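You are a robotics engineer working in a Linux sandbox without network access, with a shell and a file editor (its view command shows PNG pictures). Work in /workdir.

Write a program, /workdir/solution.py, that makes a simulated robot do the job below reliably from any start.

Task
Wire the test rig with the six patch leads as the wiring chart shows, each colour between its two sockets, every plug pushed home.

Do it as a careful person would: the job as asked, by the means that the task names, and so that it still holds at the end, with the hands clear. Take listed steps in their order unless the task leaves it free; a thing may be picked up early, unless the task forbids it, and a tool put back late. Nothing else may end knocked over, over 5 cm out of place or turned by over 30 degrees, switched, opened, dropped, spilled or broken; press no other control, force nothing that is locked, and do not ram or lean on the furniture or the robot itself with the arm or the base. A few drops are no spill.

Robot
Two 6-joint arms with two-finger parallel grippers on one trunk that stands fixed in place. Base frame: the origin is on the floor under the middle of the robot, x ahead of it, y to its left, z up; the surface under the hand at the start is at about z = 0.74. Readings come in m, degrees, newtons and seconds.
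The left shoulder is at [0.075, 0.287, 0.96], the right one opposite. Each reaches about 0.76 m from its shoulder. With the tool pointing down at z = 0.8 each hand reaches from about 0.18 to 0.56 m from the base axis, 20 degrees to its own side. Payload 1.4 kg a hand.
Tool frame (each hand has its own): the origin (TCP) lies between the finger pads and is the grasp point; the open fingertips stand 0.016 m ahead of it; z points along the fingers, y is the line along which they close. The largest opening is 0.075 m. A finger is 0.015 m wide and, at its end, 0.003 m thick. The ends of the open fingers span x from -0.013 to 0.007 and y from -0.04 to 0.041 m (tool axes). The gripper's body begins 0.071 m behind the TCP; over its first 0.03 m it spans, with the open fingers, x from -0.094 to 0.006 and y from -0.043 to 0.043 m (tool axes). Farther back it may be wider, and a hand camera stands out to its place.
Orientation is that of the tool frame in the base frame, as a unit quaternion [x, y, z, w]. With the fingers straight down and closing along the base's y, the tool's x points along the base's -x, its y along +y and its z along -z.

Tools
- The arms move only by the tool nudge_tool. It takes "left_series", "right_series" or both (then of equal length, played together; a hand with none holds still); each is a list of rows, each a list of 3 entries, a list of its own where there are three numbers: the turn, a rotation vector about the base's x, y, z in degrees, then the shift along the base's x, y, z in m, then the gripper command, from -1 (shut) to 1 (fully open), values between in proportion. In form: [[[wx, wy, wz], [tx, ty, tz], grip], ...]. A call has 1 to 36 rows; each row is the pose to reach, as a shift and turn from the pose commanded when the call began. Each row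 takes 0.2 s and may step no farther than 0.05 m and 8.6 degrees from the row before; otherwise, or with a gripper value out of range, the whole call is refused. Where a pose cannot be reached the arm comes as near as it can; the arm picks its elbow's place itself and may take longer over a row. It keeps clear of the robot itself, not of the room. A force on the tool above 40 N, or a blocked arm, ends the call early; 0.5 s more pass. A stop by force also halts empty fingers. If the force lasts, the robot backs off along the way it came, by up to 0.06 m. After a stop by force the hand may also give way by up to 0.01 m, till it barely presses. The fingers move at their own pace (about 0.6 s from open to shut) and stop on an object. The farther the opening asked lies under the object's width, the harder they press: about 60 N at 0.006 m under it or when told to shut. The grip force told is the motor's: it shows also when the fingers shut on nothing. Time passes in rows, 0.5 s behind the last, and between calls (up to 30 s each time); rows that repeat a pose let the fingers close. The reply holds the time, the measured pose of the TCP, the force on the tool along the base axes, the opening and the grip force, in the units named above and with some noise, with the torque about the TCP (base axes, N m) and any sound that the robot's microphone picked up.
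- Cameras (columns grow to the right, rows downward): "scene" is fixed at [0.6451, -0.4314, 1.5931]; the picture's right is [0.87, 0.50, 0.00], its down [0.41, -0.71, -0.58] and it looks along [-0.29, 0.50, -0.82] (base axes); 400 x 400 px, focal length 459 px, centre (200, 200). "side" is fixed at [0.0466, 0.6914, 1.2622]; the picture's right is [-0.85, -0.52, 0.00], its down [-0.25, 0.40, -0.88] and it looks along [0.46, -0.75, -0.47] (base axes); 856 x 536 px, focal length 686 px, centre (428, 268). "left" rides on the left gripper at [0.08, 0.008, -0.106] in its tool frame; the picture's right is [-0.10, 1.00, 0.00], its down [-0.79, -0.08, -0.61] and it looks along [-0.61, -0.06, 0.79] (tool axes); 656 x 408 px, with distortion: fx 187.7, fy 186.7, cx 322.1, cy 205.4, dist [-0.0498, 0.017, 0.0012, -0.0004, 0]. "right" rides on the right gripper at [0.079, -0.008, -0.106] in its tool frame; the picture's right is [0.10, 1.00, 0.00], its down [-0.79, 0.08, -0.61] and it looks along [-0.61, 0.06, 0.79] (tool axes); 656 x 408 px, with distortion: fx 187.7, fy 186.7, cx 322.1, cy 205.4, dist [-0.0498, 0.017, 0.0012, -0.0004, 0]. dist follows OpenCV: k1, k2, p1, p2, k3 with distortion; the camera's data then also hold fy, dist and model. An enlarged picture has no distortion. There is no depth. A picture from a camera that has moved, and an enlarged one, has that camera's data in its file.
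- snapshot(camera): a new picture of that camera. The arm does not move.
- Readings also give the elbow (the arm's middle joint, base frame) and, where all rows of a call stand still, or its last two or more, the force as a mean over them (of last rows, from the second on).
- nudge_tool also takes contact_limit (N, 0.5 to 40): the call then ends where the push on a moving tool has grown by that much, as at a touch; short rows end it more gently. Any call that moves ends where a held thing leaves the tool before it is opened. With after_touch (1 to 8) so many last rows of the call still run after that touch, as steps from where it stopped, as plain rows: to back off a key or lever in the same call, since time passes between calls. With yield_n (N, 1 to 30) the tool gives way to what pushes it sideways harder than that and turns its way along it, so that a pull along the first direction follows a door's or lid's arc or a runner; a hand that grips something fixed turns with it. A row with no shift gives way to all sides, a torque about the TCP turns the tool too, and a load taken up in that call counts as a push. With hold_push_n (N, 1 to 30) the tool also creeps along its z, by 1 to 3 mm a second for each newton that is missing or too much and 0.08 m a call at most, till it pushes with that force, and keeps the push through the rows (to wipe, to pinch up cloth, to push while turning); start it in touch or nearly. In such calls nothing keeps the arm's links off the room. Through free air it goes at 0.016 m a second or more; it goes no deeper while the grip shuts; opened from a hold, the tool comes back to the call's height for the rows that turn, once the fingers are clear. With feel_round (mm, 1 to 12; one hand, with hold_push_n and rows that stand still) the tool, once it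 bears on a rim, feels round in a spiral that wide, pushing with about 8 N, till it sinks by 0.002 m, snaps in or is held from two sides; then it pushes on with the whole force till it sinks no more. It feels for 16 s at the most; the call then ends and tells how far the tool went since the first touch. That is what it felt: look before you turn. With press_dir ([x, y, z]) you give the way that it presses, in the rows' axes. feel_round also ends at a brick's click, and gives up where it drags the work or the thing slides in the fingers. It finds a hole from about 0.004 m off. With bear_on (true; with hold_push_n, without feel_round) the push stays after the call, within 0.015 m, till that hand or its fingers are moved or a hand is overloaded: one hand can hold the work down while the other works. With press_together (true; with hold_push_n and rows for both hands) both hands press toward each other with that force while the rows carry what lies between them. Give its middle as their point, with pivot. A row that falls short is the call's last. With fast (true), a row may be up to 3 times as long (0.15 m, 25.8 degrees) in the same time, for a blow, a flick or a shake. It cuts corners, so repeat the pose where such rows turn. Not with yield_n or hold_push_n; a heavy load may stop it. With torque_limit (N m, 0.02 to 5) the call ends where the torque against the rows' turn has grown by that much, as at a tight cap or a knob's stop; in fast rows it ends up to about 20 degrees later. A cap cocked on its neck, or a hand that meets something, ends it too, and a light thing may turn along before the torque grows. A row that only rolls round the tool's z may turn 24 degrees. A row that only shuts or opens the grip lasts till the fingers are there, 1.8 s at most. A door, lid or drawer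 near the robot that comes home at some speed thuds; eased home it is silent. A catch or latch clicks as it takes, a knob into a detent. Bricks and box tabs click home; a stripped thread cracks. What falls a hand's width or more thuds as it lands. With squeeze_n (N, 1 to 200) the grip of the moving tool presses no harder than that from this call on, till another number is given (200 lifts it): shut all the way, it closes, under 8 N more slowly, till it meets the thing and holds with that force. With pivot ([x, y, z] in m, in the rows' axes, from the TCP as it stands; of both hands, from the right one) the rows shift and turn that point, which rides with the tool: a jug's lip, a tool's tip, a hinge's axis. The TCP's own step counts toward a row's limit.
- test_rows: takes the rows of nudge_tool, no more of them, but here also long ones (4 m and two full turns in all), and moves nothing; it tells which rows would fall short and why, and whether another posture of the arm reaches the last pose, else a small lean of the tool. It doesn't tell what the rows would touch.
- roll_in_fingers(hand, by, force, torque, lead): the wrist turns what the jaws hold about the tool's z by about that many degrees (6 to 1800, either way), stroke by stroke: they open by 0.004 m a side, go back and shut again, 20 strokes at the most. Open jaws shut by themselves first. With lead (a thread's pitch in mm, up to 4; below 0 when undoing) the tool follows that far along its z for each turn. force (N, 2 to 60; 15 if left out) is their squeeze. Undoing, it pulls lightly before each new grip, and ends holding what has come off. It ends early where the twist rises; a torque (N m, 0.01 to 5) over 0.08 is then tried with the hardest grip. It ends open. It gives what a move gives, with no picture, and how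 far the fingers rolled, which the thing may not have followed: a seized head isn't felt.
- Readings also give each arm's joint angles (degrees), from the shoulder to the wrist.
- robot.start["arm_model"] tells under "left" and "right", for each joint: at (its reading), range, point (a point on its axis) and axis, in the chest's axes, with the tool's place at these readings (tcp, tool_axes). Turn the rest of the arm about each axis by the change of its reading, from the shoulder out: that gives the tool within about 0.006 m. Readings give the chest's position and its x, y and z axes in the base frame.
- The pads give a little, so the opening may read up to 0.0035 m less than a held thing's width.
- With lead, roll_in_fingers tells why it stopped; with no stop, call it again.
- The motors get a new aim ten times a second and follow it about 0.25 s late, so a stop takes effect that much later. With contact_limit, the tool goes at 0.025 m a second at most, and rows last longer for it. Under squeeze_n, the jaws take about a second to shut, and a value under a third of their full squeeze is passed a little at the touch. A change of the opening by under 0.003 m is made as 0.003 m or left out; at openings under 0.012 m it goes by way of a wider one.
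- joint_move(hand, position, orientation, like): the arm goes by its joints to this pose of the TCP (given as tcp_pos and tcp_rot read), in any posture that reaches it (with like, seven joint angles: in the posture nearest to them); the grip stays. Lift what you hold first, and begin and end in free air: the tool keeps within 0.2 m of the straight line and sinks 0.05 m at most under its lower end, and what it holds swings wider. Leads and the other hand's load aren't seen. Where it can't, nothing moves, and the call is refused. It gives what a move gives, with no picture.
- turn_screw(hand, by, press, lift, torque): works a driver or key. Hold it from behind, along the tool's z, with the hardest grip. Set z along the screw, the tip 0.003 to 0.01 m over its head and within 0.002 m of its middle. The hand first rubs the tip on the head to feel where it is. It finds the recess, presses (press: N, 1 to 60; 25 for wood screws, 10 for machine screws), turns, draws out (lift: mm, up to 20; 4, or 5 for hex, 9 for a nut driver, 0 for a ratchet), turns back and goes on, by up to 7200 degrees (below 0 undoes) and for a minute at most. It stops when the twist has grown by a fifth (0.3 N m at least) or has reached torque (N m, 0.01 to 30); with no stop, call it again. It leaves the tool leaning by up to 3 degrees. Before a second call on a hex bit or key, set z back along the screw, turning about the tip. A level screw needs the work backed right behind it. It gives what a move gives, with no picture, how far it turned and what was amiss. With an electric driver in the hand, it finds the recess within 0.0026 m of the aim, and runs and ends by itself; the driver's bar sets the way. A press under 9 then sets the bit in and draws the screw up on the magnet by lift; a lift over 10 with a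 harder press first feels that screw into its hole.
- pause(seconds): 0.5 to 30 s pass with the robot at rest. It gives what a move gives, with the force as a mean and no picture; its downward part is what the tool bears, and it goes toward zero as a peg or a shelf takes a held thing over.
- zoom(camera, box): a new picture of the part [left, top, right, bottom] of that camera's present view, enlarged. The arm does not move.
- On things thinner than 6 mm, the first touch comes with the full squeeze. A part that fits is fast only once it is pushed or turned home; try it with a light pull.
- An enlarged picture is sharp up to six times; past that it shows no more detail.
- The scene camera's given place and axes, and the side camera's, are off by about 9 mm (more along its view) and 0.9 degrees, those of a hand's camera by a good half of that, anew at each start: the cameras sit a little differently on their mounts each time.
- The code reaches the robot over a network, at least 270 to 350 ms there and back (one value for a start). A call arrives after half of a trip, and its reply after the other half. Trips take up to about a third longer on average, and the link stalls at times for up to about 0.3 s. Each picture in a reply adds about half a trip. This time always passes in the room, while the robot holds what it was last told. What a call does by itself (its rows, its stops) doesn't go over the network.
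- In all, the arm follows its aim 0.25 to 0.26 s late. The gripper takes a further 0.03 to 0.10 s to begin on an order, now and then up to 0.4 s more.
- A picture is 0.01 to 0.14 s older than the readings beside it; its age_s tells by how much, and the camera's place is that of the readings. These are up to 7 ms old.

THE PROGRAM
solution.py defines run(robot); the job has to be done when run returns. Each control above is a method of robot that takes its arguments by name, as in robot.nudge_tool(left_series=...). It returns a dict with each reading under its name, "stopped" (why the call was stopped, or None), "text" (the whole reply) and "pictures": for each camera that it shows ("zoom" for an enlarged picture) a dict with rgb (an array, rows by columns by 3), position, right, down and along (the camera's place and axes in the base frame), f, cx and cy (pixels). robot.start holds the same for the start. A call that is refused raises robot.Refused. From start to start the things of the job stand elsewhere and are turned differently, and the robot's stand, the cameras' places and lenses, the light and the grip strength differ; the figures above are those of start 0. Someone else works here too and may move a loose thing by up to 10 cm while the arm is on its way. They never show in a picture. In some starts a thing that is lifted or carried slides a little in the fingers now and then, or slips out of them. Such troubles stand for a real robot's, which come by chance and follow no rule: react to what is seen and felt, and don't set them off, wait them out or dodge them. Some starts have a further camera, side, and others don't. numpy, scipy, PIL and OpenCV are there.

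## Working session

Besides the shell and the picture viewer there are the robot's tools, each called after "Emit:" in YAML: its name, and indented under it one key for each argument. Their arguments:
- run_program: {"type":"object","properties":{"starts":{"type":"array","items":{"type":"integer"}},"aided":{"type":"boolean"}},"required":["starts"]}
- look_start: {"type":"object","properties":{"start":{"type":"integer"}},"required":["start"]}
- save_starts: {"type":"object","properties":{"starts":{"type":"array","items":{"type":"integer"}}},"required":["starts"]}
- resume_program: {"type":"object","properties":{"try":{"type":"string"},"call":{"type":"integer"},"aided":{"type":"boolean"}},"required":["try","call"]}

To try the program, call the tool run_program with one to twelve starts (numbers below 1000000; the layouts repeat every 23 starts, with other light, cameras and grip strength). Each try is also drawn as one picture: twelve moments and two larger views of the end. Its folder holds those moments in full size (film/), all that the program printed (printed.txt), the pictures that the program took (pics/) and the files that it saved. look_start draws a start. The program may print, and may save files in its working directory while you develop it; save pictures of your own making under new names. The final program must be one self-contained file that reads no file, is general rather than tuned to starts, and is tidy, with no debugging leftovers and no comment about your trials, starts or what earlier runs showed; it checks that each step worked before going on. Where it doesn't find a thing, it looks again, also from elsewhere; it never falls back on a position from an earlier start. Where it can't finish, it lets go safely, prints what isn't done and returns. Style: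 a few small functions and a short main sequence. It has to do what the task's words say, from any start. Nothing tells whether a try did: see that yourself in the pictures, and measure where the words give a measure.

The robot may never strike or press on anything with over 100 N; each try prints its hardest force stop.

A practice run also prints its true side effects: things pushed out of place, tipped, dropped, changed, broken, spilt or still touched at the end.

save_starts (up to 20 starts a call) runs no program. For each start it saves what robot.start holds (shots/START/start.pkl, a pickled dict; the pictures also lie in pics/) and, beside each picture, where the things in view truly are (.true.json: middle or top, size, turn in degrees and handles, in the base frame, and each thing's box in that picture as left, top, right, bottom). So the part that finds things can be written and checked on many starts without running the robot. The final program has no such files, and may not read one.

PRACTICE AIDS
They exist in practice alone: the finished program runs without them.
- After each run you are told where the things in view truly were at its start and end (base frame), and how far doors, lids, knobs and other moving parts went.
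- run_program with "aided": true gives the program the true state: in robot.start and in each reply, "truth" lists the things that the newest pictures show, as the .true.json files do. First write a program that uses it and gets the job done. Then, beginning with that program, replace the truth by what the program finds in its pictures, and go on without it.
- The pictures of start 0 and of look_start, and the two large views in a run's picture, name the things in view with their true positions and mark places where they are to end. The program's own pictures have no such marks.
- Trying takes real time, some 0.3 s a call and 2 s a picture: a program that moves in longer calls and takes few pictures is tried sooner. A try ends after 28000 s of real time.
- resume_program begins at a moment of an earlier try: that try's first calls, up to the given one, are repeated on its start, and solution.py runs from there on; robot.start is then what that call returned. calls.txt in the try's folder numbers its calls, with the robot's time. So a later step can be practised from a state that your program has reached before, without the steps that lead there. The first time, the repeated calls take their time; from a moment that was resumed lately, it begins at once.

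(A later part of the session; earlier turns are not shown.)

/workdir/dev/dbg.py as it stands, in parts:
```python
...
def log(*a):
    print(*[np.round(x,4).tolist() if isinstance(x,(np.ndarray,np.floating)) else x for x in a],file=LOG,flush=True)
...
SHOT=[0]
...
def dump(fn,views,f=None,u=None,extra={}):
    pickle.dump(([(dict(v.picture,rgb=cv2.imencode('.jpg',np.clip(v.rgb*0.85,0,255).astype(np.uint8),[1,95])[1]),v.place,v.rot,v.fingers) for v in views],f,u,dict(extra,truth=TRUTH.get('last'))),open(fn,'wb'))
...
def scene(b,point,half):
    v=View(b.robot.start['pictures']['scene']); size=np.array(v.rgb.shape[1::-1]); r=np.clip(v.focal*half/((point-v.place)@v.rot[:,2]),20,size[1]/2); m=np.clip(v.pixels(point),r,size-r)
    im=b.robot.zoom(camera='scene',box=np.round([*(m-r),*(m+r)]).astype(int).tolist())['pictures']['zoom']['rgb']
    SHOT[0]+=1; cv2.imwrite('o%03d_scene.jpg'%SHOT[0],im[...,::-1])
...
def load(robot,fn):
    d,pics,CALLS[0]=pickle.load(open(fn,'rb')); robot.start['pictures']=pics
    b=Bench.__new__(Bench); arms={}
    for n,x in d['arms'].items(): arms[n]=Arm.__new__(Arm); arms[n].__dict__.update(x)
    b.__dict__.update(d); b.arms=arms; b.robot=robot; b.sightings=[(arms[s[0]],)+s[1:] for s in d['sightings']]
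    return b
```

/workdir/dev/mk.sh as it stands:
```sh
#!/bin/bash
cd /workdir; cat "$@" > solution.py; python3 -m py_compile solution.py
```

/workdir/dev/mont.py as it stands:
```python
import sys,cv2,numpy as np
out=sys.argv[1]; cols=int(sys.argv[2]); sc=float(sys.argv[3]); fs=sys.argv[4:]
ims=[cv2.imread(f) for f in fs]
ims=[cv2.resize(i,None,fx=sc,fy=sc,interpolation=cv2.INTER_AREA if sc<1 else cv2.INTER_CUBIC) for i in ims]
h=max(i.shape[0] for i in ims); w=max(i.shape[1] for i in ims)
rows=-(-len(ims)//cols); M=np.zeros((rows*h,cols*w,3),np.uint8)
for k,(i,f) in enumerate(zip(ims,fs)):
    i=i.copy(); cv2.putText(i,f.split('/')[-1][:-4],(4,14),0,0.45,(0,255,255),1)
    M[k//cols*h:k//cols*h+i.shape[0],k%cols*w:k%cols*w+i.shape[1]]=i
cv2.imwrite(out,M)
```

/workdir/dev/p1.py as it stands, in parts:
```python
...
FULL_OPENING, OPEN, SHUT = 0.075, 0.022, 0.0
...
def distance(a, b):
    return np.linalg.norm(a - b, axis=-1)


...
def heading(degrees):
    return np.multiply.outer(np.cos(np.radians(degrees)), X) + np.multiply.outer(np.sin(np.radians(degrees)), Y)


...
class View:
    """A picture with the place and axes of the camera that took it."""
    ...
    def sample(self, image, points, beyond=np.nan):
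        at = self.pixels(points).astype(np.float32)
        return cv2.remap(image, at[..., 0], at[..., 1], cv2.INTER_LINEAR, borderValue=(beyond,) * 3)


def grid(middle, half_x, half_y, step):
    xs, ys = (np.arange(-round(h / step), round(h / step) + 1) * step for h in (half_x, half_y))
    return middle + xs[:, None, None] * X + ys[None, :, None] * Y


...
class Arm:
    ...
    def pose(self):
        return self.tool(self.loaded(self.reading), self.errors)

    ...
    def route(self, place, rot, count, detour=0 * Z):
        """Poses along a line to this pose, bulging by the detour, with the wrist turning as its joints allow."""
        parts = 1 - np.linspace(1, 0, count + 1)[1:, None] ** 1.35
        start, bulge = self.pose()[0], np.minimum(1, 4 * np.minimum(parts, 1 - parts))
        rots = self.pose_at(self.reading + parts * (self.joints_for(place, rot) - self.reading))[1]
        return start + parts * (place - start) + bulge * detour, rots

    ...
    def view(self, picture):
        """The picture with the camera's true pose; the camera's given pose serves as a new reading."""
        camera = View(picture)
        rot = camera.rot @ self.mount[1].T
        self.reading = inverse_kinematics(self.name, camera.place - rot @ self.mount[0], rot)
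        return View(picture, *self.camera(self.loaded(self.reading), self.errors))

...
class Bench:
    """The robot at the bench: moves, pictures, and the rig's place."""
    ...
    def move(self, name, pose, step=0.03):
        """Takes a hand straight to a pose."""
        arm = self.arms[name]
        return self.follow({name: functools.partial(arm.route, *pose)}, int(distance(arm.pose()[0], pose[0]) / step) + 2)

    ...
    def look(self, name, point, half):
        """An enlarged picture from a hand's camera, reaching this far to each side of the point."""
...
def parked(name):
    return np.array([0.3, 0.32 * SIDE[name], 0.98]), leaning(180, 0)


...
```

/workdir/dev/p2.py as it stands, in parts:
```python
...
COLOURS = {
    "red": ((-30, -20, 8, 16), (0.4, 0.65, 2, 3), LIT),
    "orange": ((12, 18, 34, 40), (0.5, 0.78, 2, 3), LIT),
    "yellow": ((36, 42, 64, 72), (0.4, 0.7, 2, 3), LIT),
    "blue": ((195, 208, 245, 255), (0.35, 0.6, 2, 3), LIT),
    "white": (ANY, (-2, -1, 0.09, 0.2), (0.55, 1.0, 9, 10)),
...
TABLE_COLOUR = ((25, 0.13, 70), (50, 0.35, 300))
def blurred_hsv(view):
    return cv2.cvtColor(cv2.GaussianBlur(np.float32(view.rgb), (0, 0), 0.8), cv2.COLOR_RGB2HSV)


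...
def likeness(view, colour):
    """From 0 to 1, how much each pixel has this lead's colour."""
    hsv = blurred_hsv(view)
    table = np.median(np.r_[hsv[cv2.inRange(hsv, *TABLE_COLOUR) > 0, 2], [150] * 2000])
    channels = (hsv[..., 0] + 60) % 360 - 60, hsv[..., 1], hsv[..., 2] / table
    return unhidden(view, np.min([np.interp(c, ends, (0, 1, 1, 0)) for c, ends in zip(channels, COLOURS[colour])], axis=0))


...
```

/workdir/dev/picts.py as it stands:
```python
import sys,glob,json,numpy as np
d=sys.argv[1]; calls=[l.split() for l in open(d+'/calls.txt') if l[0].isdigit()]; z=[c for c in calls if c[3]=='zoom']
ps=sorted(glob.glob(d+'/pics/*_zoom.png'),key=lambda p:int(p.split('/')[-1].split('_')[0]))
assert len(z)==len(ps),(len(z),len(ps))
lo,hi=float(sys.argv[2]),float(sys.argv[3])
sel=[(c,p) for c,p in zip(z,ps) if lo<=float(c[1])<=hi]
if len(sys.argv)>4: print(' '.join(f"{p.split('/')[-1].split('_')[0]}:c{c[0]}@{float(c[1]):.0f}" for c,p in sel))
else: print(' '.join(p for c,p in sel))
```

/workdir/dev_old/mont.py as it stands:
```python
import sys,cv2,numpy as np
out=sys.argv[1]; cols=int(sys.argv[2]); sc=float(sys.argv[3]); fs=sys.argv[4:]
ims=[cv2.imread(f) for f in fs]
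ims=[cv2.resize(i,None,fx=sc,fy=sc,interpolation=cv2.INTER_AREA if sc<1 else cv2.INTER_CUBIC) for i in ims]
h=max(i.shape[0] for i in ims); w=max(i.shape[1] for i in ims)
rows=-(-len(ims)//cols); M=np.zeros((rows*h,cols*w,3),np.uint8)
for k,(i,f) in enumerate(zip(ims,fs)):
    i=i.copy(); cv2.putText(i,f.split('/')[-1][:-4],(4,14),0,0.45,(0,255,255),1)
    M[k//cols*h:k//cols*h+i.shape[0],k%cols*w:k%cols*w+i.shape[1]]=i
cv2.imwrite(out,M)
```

View /workdir/v/a.png

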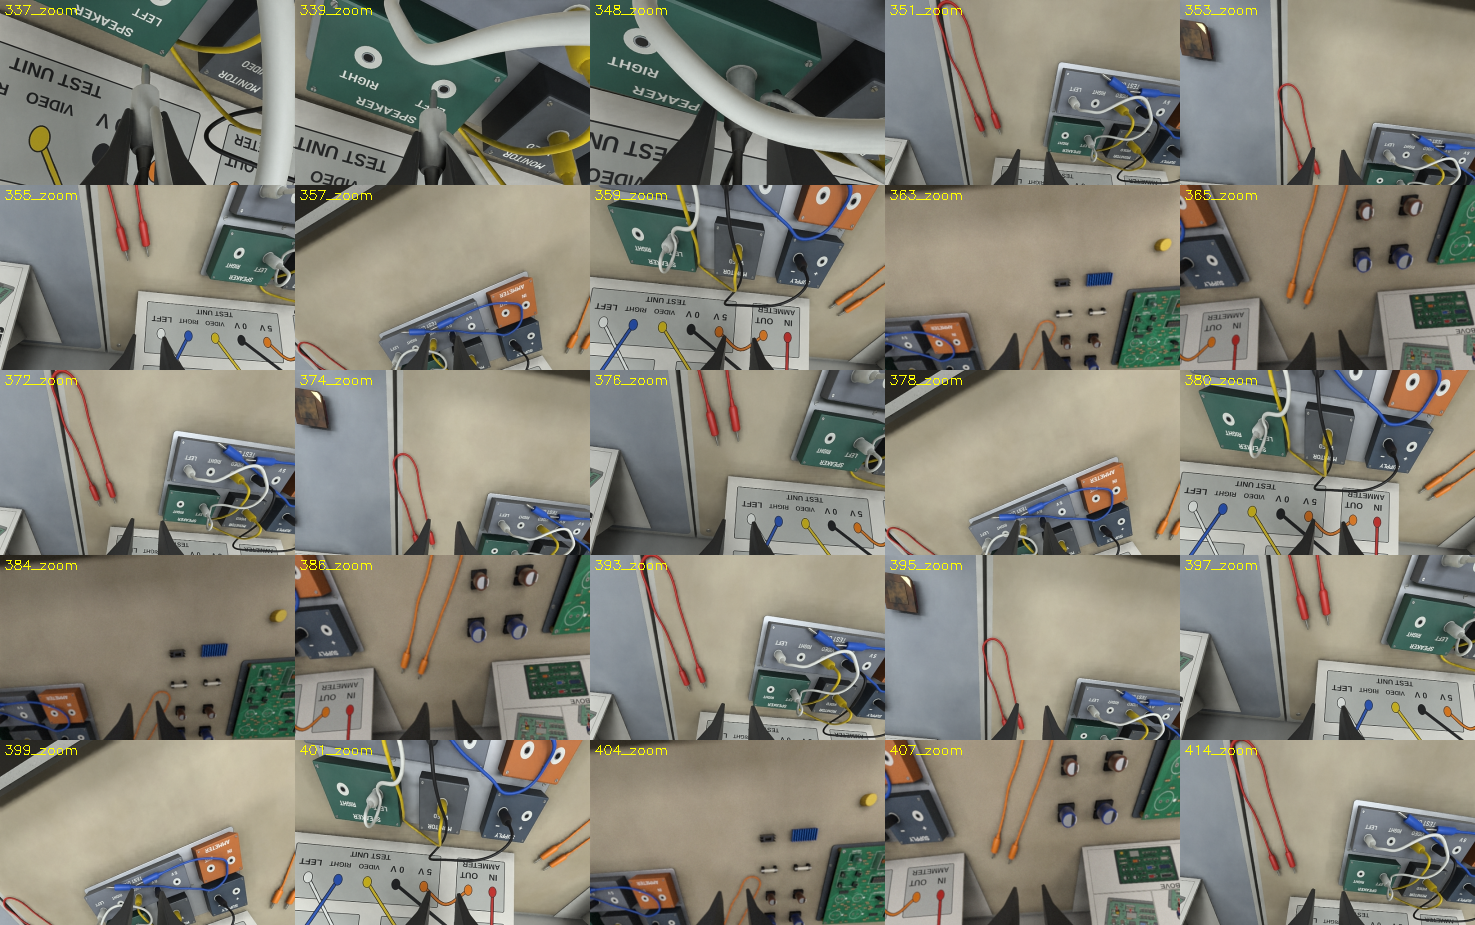

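```bash
cd /workdir; python3 dev/picts.py runs/039_start4612 470 642 x; python3 dev/mont.py v/a.png 5 0.45 $(python3 dev/picts.py runs/039_start4612 470 642 | tr ' ' '\n' | tail -20)
```

```text
256:c218@490 259:c221@495 263:c224@503 265:c226@508 276:c236@531 277:c237@532 296:c255@567 298:c257@569 306:c265@584 310:c268@590 312:c270@594 314:c272@596 323:c280@618 324:c281@618
```

View /workdir/v/a.png

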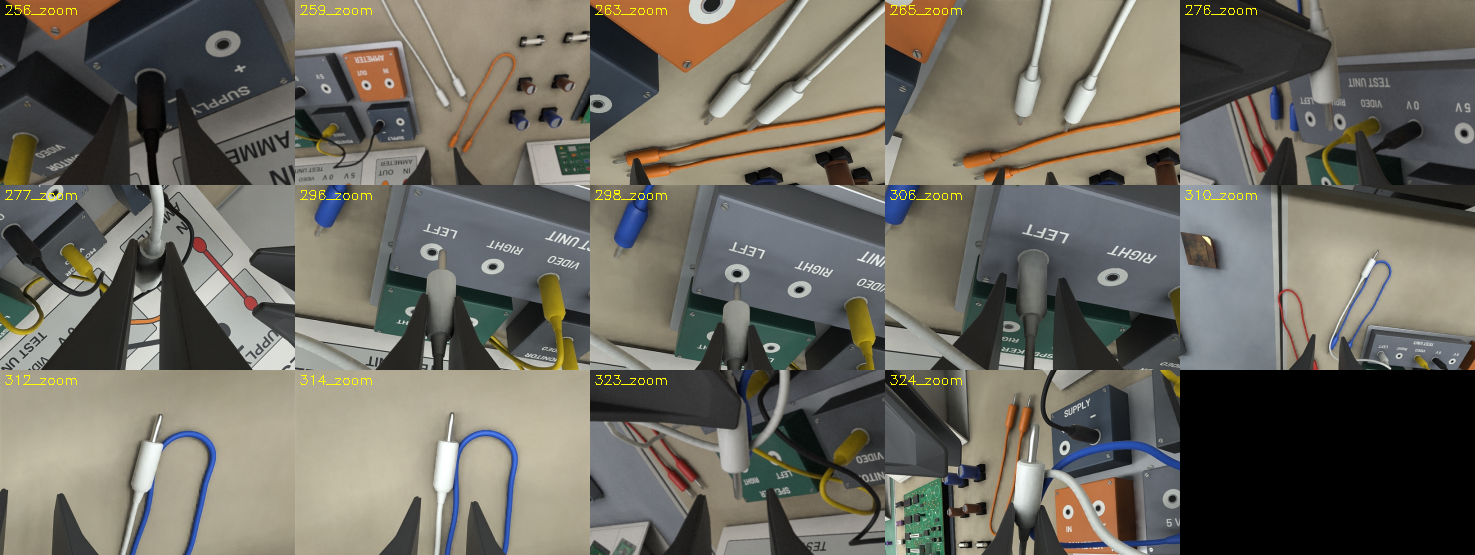

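```bash
cd /workdir
grep -h '^  shut' runs/03[2-4]_*/log.txt | awk '{print $NF}' | sort -g | uniq -c | awk '{printf "%s:%s ", $2,$1}'
cat > /tmp/m.py <<'E'


def run(robot):
    np.set_printoptions(suppress=True,precision=3,linewidth=200,legacy='1.25')
    log(robot.start.get('text'))
    robot.start['pictures']={n:robot.snapshot(camera=n)['pictures'][n] for n in ('left','right','scene')}
    robot.start.update({k:v for k,v in robot.pause(seconds=0.5).items() if k!='pictures'})
    b=Bench(robot); b.rig=np.array([0.448,-0.06,0.776,0]); 
    for a in b.arms.values(): a.opening=OPEN
    a=b.arms['left']; p0=a.pose()[0]
    def shots():
        scene(b,a.pose()[0]-0.02*Z,0.15)
        for n,h in (('right',0.12),('left',0.1)):
            v=b.look(n,a.pose()[0]-0.02*Z,h); SHOT[0]+=1; cv2.imwrite('o%03d_%s.jpg'%(SHOT[0],n),v.rgb[...,::-1])
    shots()
    places,rots=a.route(*parked('left'),8,detour=0*Z)
    for k in (1,3,5,7):
        b.move('left',(places[k],rots[k])); log(k,a.pose()[0],b.reply['left_force']); shots()
E
dev/mk.sh dev/p1.py dev/p2.py dev/p3.py dev/p4.py dev/dbg.py /tmp/m.py; grep -n 'def route' -A6 dev/p1.py
```

```text
0.0:3 0.001:1 0.009:1 0.0102:5 0.0103:25 0.0104:63 0.0105:42 0.0106:92 0.0107:42 0.0108:28 0.0109:14 0.011:12 0.0111:2 0.0112:9 0.0113:2 0.0114:1 0.0115:5 0.0116:1 0.0117:1 310:    def route(self, place, rot, count, detour=0 * Z):
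311-        """Poses along a line to this pose, bulging by the detour, with the wrist turning as its joints allow."""
312-        parts = 1 - np.linspace(1, 0, count + 1)[1:, None] ** 1.35
313-        start, bulge = self.pose()[0], np.minimum(1, 4 * np.minimum(parts, 1 - parts))
314-        rots = self.pose_at(self.reading + parts * (self.joints_for(place, rot) - self.reading))[1]
315-        return start + parts * (place - start) + bulge * detour, rots
316-
```

Emit:
resume_program:
  try: "039_start4618"
  call: 687

```text
start 4618: the program ran to its end; ended at 1470 s after 23 calls; force stops 0; side effects: none; picture: runs/040_start4618/film.png
truly, at the start (base frame, m): red patch lead middle [0.293, -0.298, 0.742]; red plug middle [0.402, -0.317, 0.746], turned 89.0 degrees; red plug middle [0.403, -0.283, 0.746], turned 89.0 degrees; orange patch lead middle [0.497, 0.293, 0.742]; orange plug middle [0.601, 0.255, 0.746], turned 79.0 degrees; orange plug middle [0.608, 0.288, 0.746], turned 79.0 degrees; black patch lead middle [0.372, -0.07, 0.742]; black plug middle [0.36, 0.041, 0.746], turned -160.0 degrees; black plug middle [0.328, 0.03, 0.746], turned -160.0 degrees; yellow patch lead middle [0.27, -0.033, 0.742]; yellow plug middle [0.245, -0.141, 0.746], turned -4.0 degrees; yellow plug middle [0.279, -0.144, 0.746], turned -4.0 degrees; white patch lead middle [0.322, 0.194, 0.742]; white plug middle [0.433, 0.186, 0.746], turned 95.0 degrees; white plug middle [0.43, 0.22, 0.746], turned 95.0 degrees; blue patch lead middle [0.37, -0.205, 0.742]
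truly, at the end (base frame, m): red patch lead middle [0.503, 0.166, 0.817]; red plug middle [0.512, 0.118, 0.783], turned 125.0 degrees; red plug middle [0.448, 0.118, 0.783], turned -79.0 degrees; orange patch lead middle [0.421, 0.066, 0.797]; orange plug middle [0.448, 0.082, 0.783], turned -143.0 degrees; orange plug middle [0.448, 0.018, 0.783], turned 91.0 degrees; black patch lead middle [0.467, 0.016, 0.808]; black plug middle [0.512, 0.082, 0.783], turned 91.0 degrees; black plug middle [0.448, -0.021, 0.783], turned -98.0 degrees; yellow patch lead middle [0.525, -0.041, 0.796]; yellow plug middle [0.448, -0.06, 0.783], turned -38.0 degrees; yellow plug middle [0.512, -0.004, 0.783], turned 97.0 degrees; white patch lead middle [0.464, -0.082, 0.819]; white plug middle [0.448, -0.138, 0.783], turned 132.0 degrees; white plug middle [0.512, -0.09, 0.783], turned 41.0 degrees; blue patch lead middle [0.486, -0.136, 0.799]
```

```bash
cd /workdir; grep -v '^left_\|^right_\|^chest\|^left \|^right ' runs/040_start4618/log.txt | cut -c1-200; python3 dev/mont.py v/a.png 3 0.6 $(ls runs/040_start4618/o0*.jpg | head -9)
```

```text
time: 1452.5
1 [0.4404, 0.1848, 0.9198] [6.7, -2.5, 1.1]
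3 [0.3819, 0.2411, 0.9498] [5.8, -1.2, 1.8]
5 [0.333, 0.2875, 0.9732] [4.1, -0.6, 0.9]
7 [0.2994, 0.3184, 0.9902] [-0.8, -0.8, -0.1]
```

View /workdir/v/a.png

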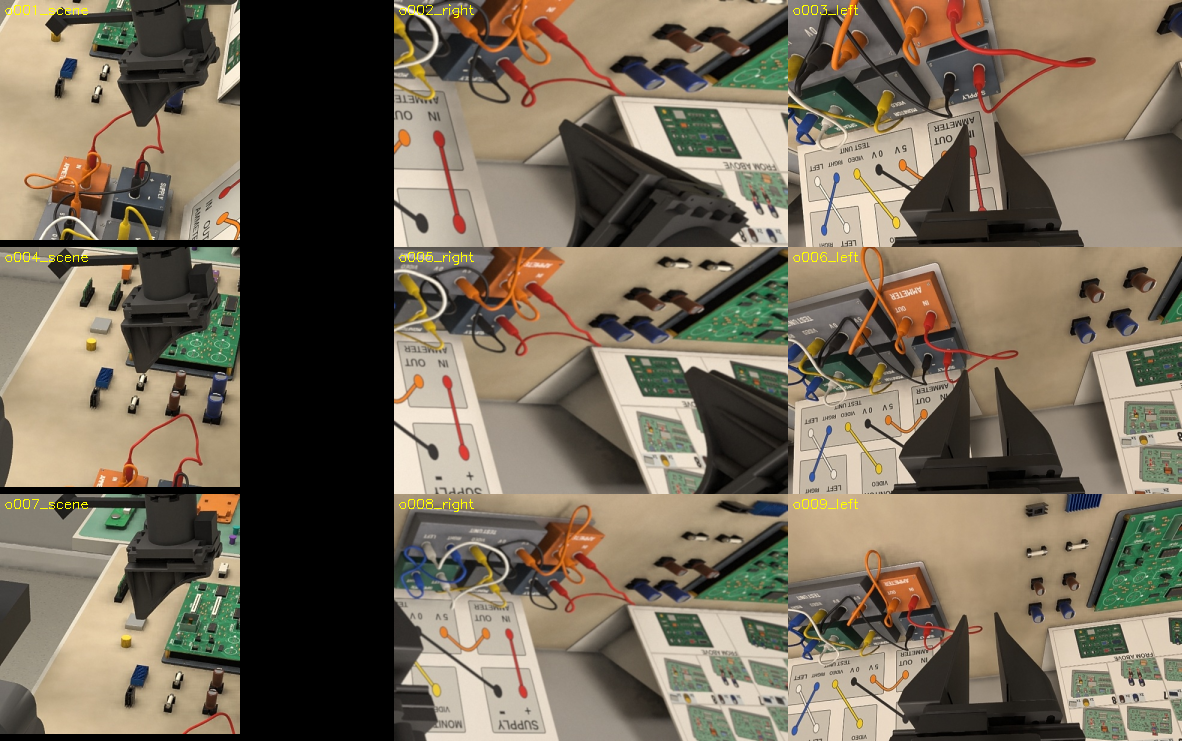

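```bash
cd /workdir; cat > solution.py <<'E'
def run(robot):
    print([l for l in robot.start['text'].split('\n') if not l.startswith(('right','chest','left_j','left j','left_e'))], robot.start.get('stopped'))
E
```

```text
(no output)
```

Emit:
resume_program:
  try: "039_start4618"
  call: 688

```text
start 4618: the program ran to its end; ended at 1456 s after 0 calls; force stops 0; side effects: none; picture: runs/041_start4618/film.png
truly, at the start (base frame, m): red patch lead middle [0.293, -0.298, 0.742]; red plug middle [0.402, -0.317, 0.746], turned 89.0 degrees; red plug middle [0.403, -0.283, 0.746], turned 89.0 degrees; orange patch lead middle [0.497, 0.293, 0.742]; orange plug middle [0.601, 0.255, 0.746], turned 79.0 degrees; orange plug middle [0.608, 0.288, 0.746], turned 79.0 degrees; black patch lead middle [0.372, -0.07, 0.742]; black plug middle [0.36, 0.041, 0.746], turned -160.0 degrees; black plug middle [0.328, 0.03, 0.746], turned -160.0 degrees; yellow patch lead middle [0.27, -0.033, 0.742]; yellow plug middle [0.245, -0.141, 0.746], turned -4.0 degrees; yellow plug middle [0.279, -0.144, 0.746], turned -4.0 degrees; white patch lead middle [0.322, 0.194, 0.742]; white plug middle [0.433, 0.186, 0.746], turned 95.0 degrees; white plug middle [0.43, 0.22, 0.746], turned 95.0 degrees; blue patch lead middle [0.37, -0.205, 0.742]
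truly, at the end (base frame, m): red patch lead middle [0.503, 0.166, 0.817]; red plug middle [0.512, 0.118, 0.783], turned 125.0 degrees; red plug middle [0.448, 0.118, 0.783], turned -79.0 degrees; orange patch lead middle [0.421, 0.066, 0.797]; orange plug middle [0.448, 0.082, 0.783], turned -143.0 degrees; orange plug middle [0.448, 0.018, 0.783], turned 91.0 degrees; black patch lead middle [0.467, 0.016, 0.808]; black plug middle [0.512, 0.082, 0.783], turned 91.0 degrees; black plug middle [0.448, -0.021, 0.783], turned -98.0 degrees; yellow patch lead middle [0.525, -0.041, 0.796]; yellow plug middle [0.448, -0.06, 0.783], turned -38.0 degrees; yellow plug middle [0.512, -0.004, 0.783], turned 97.0 degrees; white patch lead middle [0.464, -0.082, 0.819]; white plug middle [0.448, -0.138, 0.783], turned 132.0 degrees; white plug middle [0.512, -0.09, 0.783], turned 41.0 degrees; blue patch lead middle [0.486, -0.136, 0.799]
['time: 1456.2', 'left_tcp_pos: [0.3045, 0.3199, 0.9805]', 'left_tcp_rot: [0.022, 1.0, -0.009, 0.012]', 'left_force: [4.3, -1.0, 0.4]', 'left_ft_torque: [0.01, 0.06, 0.03]', 'left_grip_width: 0.022', 'left_grasp_force: 0.1'] None
```

```bash
cd /workdir; P=runs/039_start4618; python3 - <<'E'
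import cv2,numpy as np
P='/workdir/runs/039_start4618/'
a=[cv2.imread(P+f'pics/{n}_zoom.png') for n in (739,747)]
f=cv2.imread(P+'film/11_1457s.png'); print(f.shape)
h,w=f.shape[:2]; g=cv2.imread(P+'film.png')
c=cv2.resize(f[int(h*.33):int(h*.62),int(w*.5):int(w*.78)],(656,408),interpolation=cv2.INTER_CUBIC)
cv2.imwrite('/workdir/v/a.png',np.vstack([np.hstack(a),np.hstack([c,cv2.imread('/workdir/runs/039_start4618/pics/737_zoom.png')])]))
E
cp dev_old/final_a.py solution.py
```

```text
(400, 640, 3)Traceback (most recent call last):
  File "<stdin>", line 7, in <module>
    return _nx.concatenate(arrs, 1, dtype=dtype, casting=casting)
           ~~~~~~~~~~~~~~~^^^^^^^^^^^^^^^^^^^^^^^^^^^^^^^^^^^^^^^
ValueError: all the input array dimensions except for the concatenation axis must match exactly, but along dimension 0, the array at index 0 has size 408 and the array at index 1 has size 412
```

```bash
cd /workdir; python3 - <<'E'
import cv2,numpy as np
P='/workdir/runs/039_start4618/'
a=[cv2.resize(cv2.imread(P+f'pics/{n}_zoom.png'),(600,374)) for n in (737,739,747)]
f=cv2.imread(P+'film/11_1457s.png')
c=cv2.resize(f[150:230,310:438],(600,374),interpolation=cv2.INTER_CUBIC)
cv2.imwrite('/workdir/v/a.png',np.vstack([np.hstack(a[:2]),np.hstack([a[2],c])]))
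E
```

```text
(no output)
```

View /workdir/v/a.png

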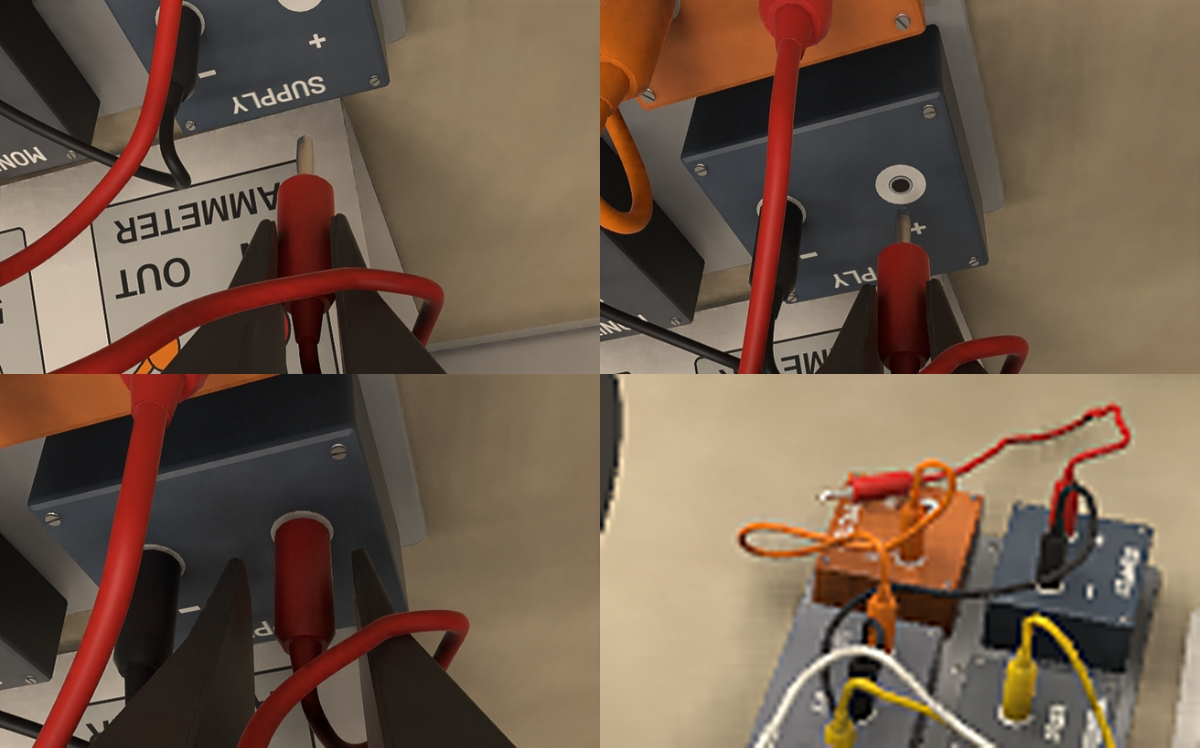

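```bash
cd /workdir; cat runs/039_start4608/pics/378_zoom.json | cut -c1-500; echo; head -52 runs/039_start4608/calls.txt | tail -16 | awk '{printf "%s:%s%s ", $1,$2,substr($4,1,1)}'; cat > dev/t56.py <<'E'
# builds dev/surveys.pkl: start -> six survey views (cast taken from the table's colour), rig origin
import sys,glob,json,pickle,numpy as np,cv2
sys.path.insert(0,'/workdir/dev_old'); import final_a as S
out={}
for d in sorted(glob.glob('/workdir/runs/03[49]_*')):
    ps=sorted(glob.glob(d+'/pics/*_zoom.json'),key=lambda p:int(p.split('/')[-1].split('_')[0]))[:30]
    js=[json.load(open(p)) for p in ps]; out[d[-4:]]=[(p,j) for p,j in zip(ps,js)]
pickle.dump(out,open('/workdir/dev/surveys.pkl','wb'))
for p,j in out['4608'][:24]:
    v=np.array(j['along']); c=np.array(j['position']); print(p[-12:-10],(c+v*(0.746-c[2])/v[2])[:2].round(2),round(j['f']),end=' | ')
E
python3 dev/t56.py
```

```text
{"position": [0.3979, -0.2146, 1.0334], "right": [-0.1094, 0.994, -0.0041], "down": [0.6418, 0.0737, 0.7634], "along": [0.7591, 0.0809, -0.646], "f": 373.7, "cx": 333.0, "cy": 369.9, "age_s": 0.112}

37:79.3z 38:87.2n 39:87.5z 40:96.5n 41:96.8z 42:105.8n 43:106.1z 44:114.4n 45:114.7z 46:123.0n 47:124.2n 48:124.6z 49:132.8n 50:133.1z 51:142.7n 52:143.0z 03 [ 0.77 -0.11] 278 | 08 [0.54 0.15] 272 | 10 [1.57 0.93] 356 | 13 [0.56 0.16] 354 | 16 [2.28 0.32] 359 | 18 [ 1.42 -1.71] 350 | 21 [ 0.42 -0.03] 345 | 23 [ 0.42 -0.01] 266 | 26 [ 0.   -1.66] 350 | 30 [ 0.89 -0.28] 354 | 33 [ 0.57 -0.08] 342 | 35 [ 0.66 -0.05] 364 | 38 [3.58 0.31] 356 | 41 [0.92 2.22] 288 | 43 [0.9  1.66] 368 | 46 [0.49 0.22] 371 | 48 [0.42 0.09] 361 | 51 [ 0.44 -0.05] 378 | 54 [0.79 0.04] 376 | 57 [ 0.46 -0.24] 372 | 60 [ 0.74 -0.24] 372 | 64 [0.44 0.26] 366 | 67 [0.7  0.27] 363 | 70 [0.39 0.05] 361 | 
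```

```bash
cd /workdir; cat > dev/t56.py <<'E'
# builds dev/surveys.pkl: start -> six survey views (cast taken from the table's colour) and their spots
import sys,glob,json,pickle,numpy as np,cv2
sys.path.insert(0,'/workdir/dev_old'); import final_a as S
out={}
for d in sorted(glob.glob('/workdir/runs/03[49]_*')):
    ps=sorted(glob.glob(d+'/pics/*_zoom.json'),key=lambda p:int(p.split('/')[-1].split('_')[0]))[:45]
    vs=[]
    for p in ps:
        j=json.load(open(p)); j['rgb']=cv2.imread(p[:-4]+'png')[...,::-1].copy(); v=S.View(j)
        r=v.rot@np.r_[(np.array(j['rgb'].shape[1::-1])/2-v.centre)/v.focal,1]; vs.append((j,v.place+r*(0.746-v.place[2])/r[2]))
    k=next(k for k in range(17,40) if vs[k+2][1][1]<vs[k][1][1]-0.15 and vs[k+4][1][1]>vs[k][1][1]+0.15)
    out[d[-4:]]=vs[k:k+6]
pickle.dump(out,open('/workdir/dev/surveys.pkl','wb'))
tiles=[]
for s in sorted(out,key=lambda s:int(s)%23):
    pts=S.grid(np.array([0.41,out[s][0][1][1],0.744]),0.25,0.44,0.0022); acc=np.zeros(pts.shape); best=np.full(pts.shape[:2],9.)
    for j,spot in out[s]:
        v=S.View(j); im=v.sample(np.float32(j['rgb']),pts); dd=S.distance(pts,spot-0.04*S.X); dd[np.isnan(im).any(axis=2)]=9
        m=dd<best; acc[m]=im[m]; best[m]=dd[m]
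    t=np.ascontiguousarray(acc[::-1,::-1,::-1].clip(0,255).astype(np.uint8)); cv2.putText(t,f'{int(s)%23}',(4,16),0,0.6,(0,255,255),2); tiles.append(t)
cv2.imwrite('/workdir/v/a.png',np.vstack([np.hstack(tiles[r*4:r*4+4]) for r in range(6)]))
E
python3 dev/t56.py
```

```text
(no output)
```

View /workdir/v/a.png

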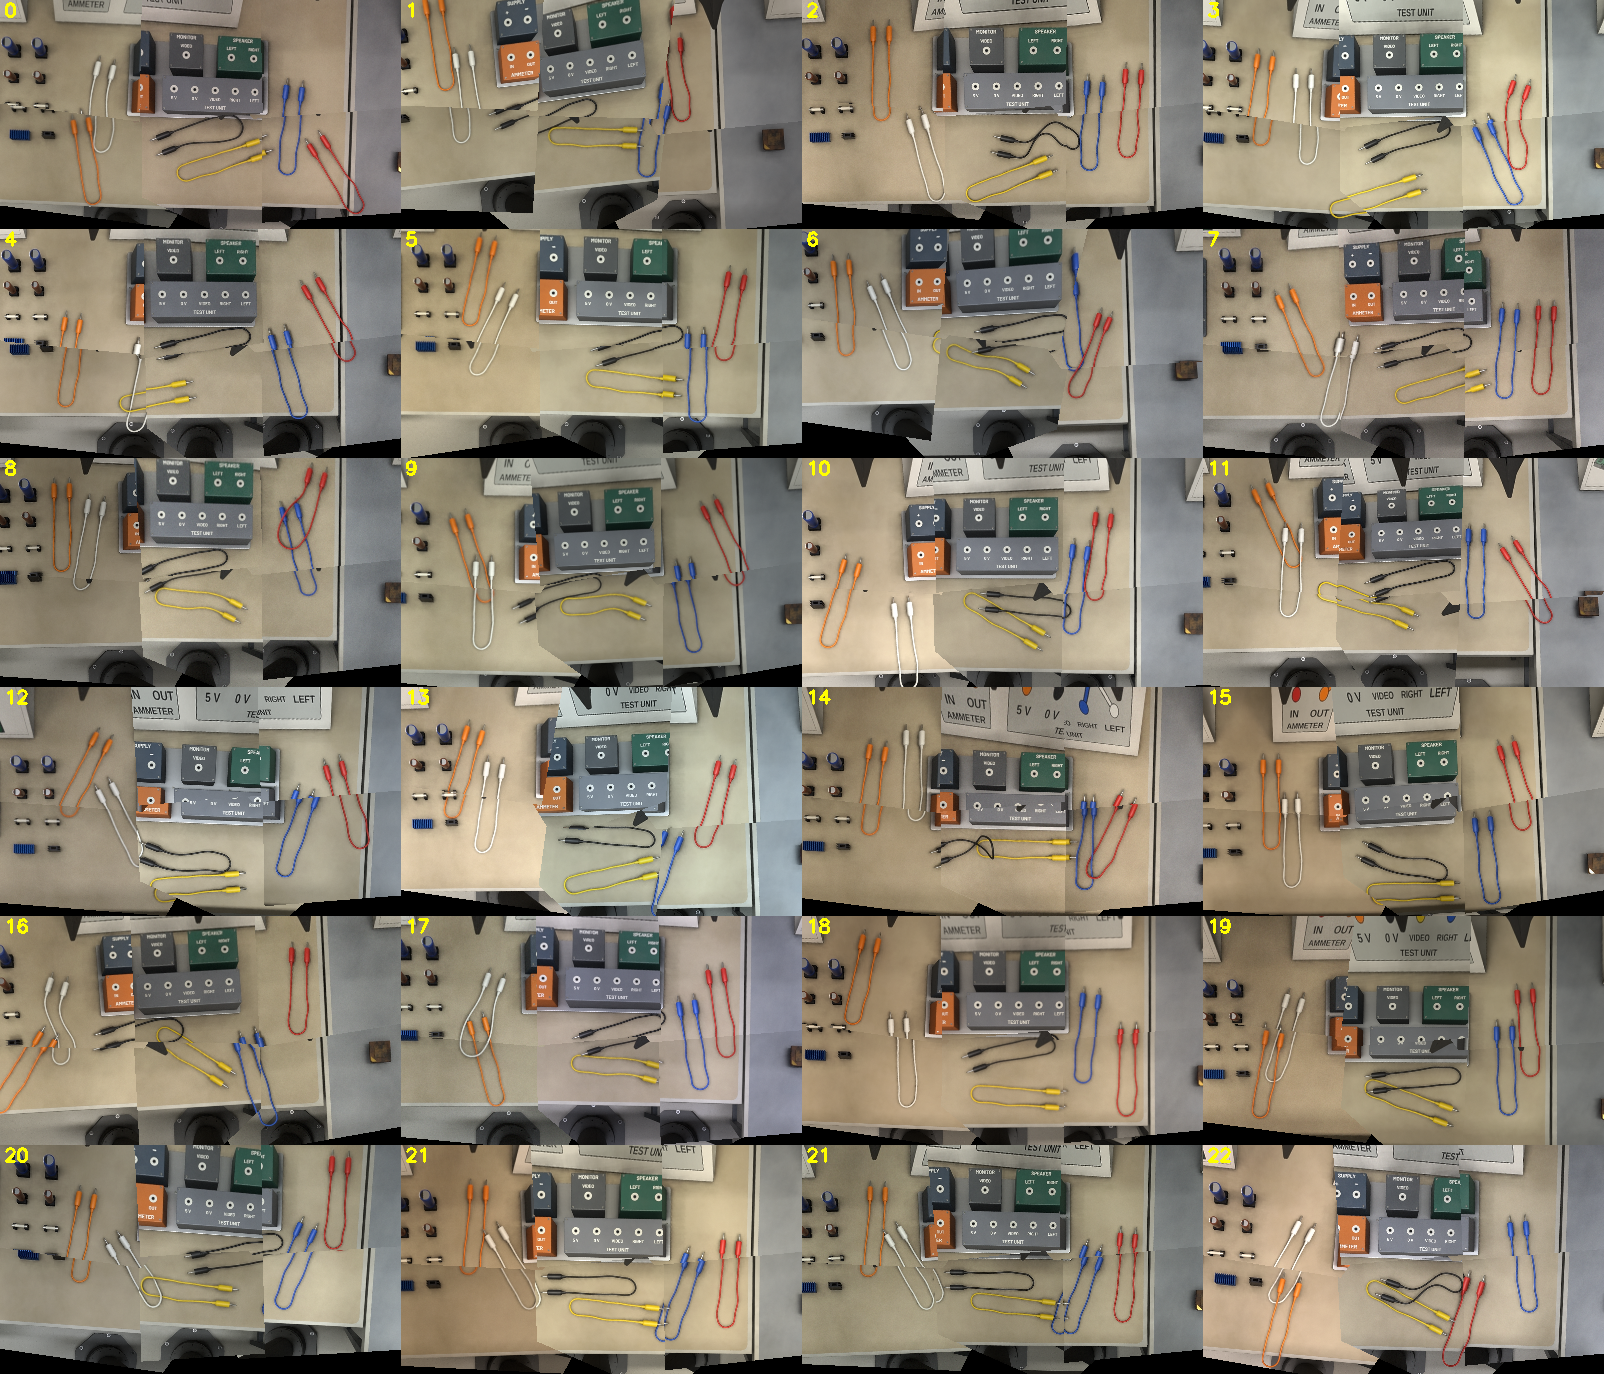

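```bash
cd /workdir; cat > dev/t57.py <<'E'
import sys,pickle,itertools,numpy as np,cv2,time
sys.path.insert(0,'/workdir/dev_old'); from final_a import *
D=pickle.load(open('/workdir/dev/surveys.pkl','rb'))
def crossing_maps(view,points):
    seen={c:view.sample(likeness(view,c),points) for c in COLOURS}
    seen={c:np.nan_to_num(s) for c,s in seen.items()}
    table=view.sample(np.float32(cv2.inRange(blurred_hsv(view),*TABLE_COLOUR)>0),points,0)
    anylead=np.max([seen[c] for c in COLOURS if c not in('white','black')],axis=0)
    clear=cv2.blur(table,(41,41))
    offs=grid(np.zeros(3),0.014,0.014,0.001); ks=[]
    for a in range(0,180,10):
        al,ac=abs(offs@heading(a)),abs(offs@heading(a+90))
        ks.append(np.uint8((al>0.0065)&(al<0.0125)&(ac<0.0006)))
    out={}
    for lo in COLOURS:
        br=np.max([cv2.erode(seen[lo],k,borderValue=0) for k in ks],axis=0)
        for up in COLOURS:
            if up!=lo: out[up,lo]=np.minimum(br,seen[up])*(1-seen[lo])
    return out,clear
tiles=[]; T=0
for s in sorted(D,key=lambda s:int(s)%23):
    res={}
    for j,spot in D[s]:
        v=View(j); hsv=blurred_hsv(v); m=cv2.inRange(hsv,(15,0.08,70),(70,0.45,300))>0; t=np.median(v.rgb[m],axis=0) if m.sum()>5000 else np.array([1,.91,.76])
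        cast=t/t[1]/np.array([1.09,1,0.83]); j=dict(j,rgb=(j['rgb']/cast).astype(np.float32)); v=View(j)
        pts=grid(spot,0.2,0.2,0.001); t0=time.time(); maps,clear=crossing_maps(v,pts); T+=time.time()-t0
        for k,mp in maps.items():
            sc=cv2.blur(mp,(7,7))*49*(clear>0.3); i=np.unravel_index(sc.argmax(),sc.shape)
            if sc[i]>1 and sc[i]>res.get(k,(0,))[0]: res[k]=(sc[i],clear[i],v,pts[i])
    for k,(sc,cl,v,p) in res.items():
        im=v.sample(v.rgb,grid(p,0.03,0.03,0.0005),0)[::-1,::-1,::-1]; im=np.ascontiguousarray(im.clip(0,255).astype(np.uint8))
        cv2.putText(im,f'{int(s)%23} {k[0][:3]}>{k[1][:3]}',(2,12),0,0.42,(255,0,255),1); cv2.putText(im,f'{sc:.0f} {cl:.2f}',(2,116),0,0.42,(255,0,255),1); tiles.append(im)
print(len(tiles),T/len(D)/6)
while len(tiles)%12: tiles.append(tiles[0]*0)
cv2.imwrite('/workdir/v/a.png',np.vstack([np.hstack(tiles[r:r+12]) for r in range(0,len(tiles),12)]))
E
python3 dev/t57.py
```

```text
277 0.1196453935570187
```

```bash
cd /workdir; sed -i 's/(clear>0.3)/(clear>0.52)/; s/sc\[i\]>1 and/sc[i]>2 and/' dev/t57.py; python3 dev/t57.py
```

```text
175 0.12453562517960866
```

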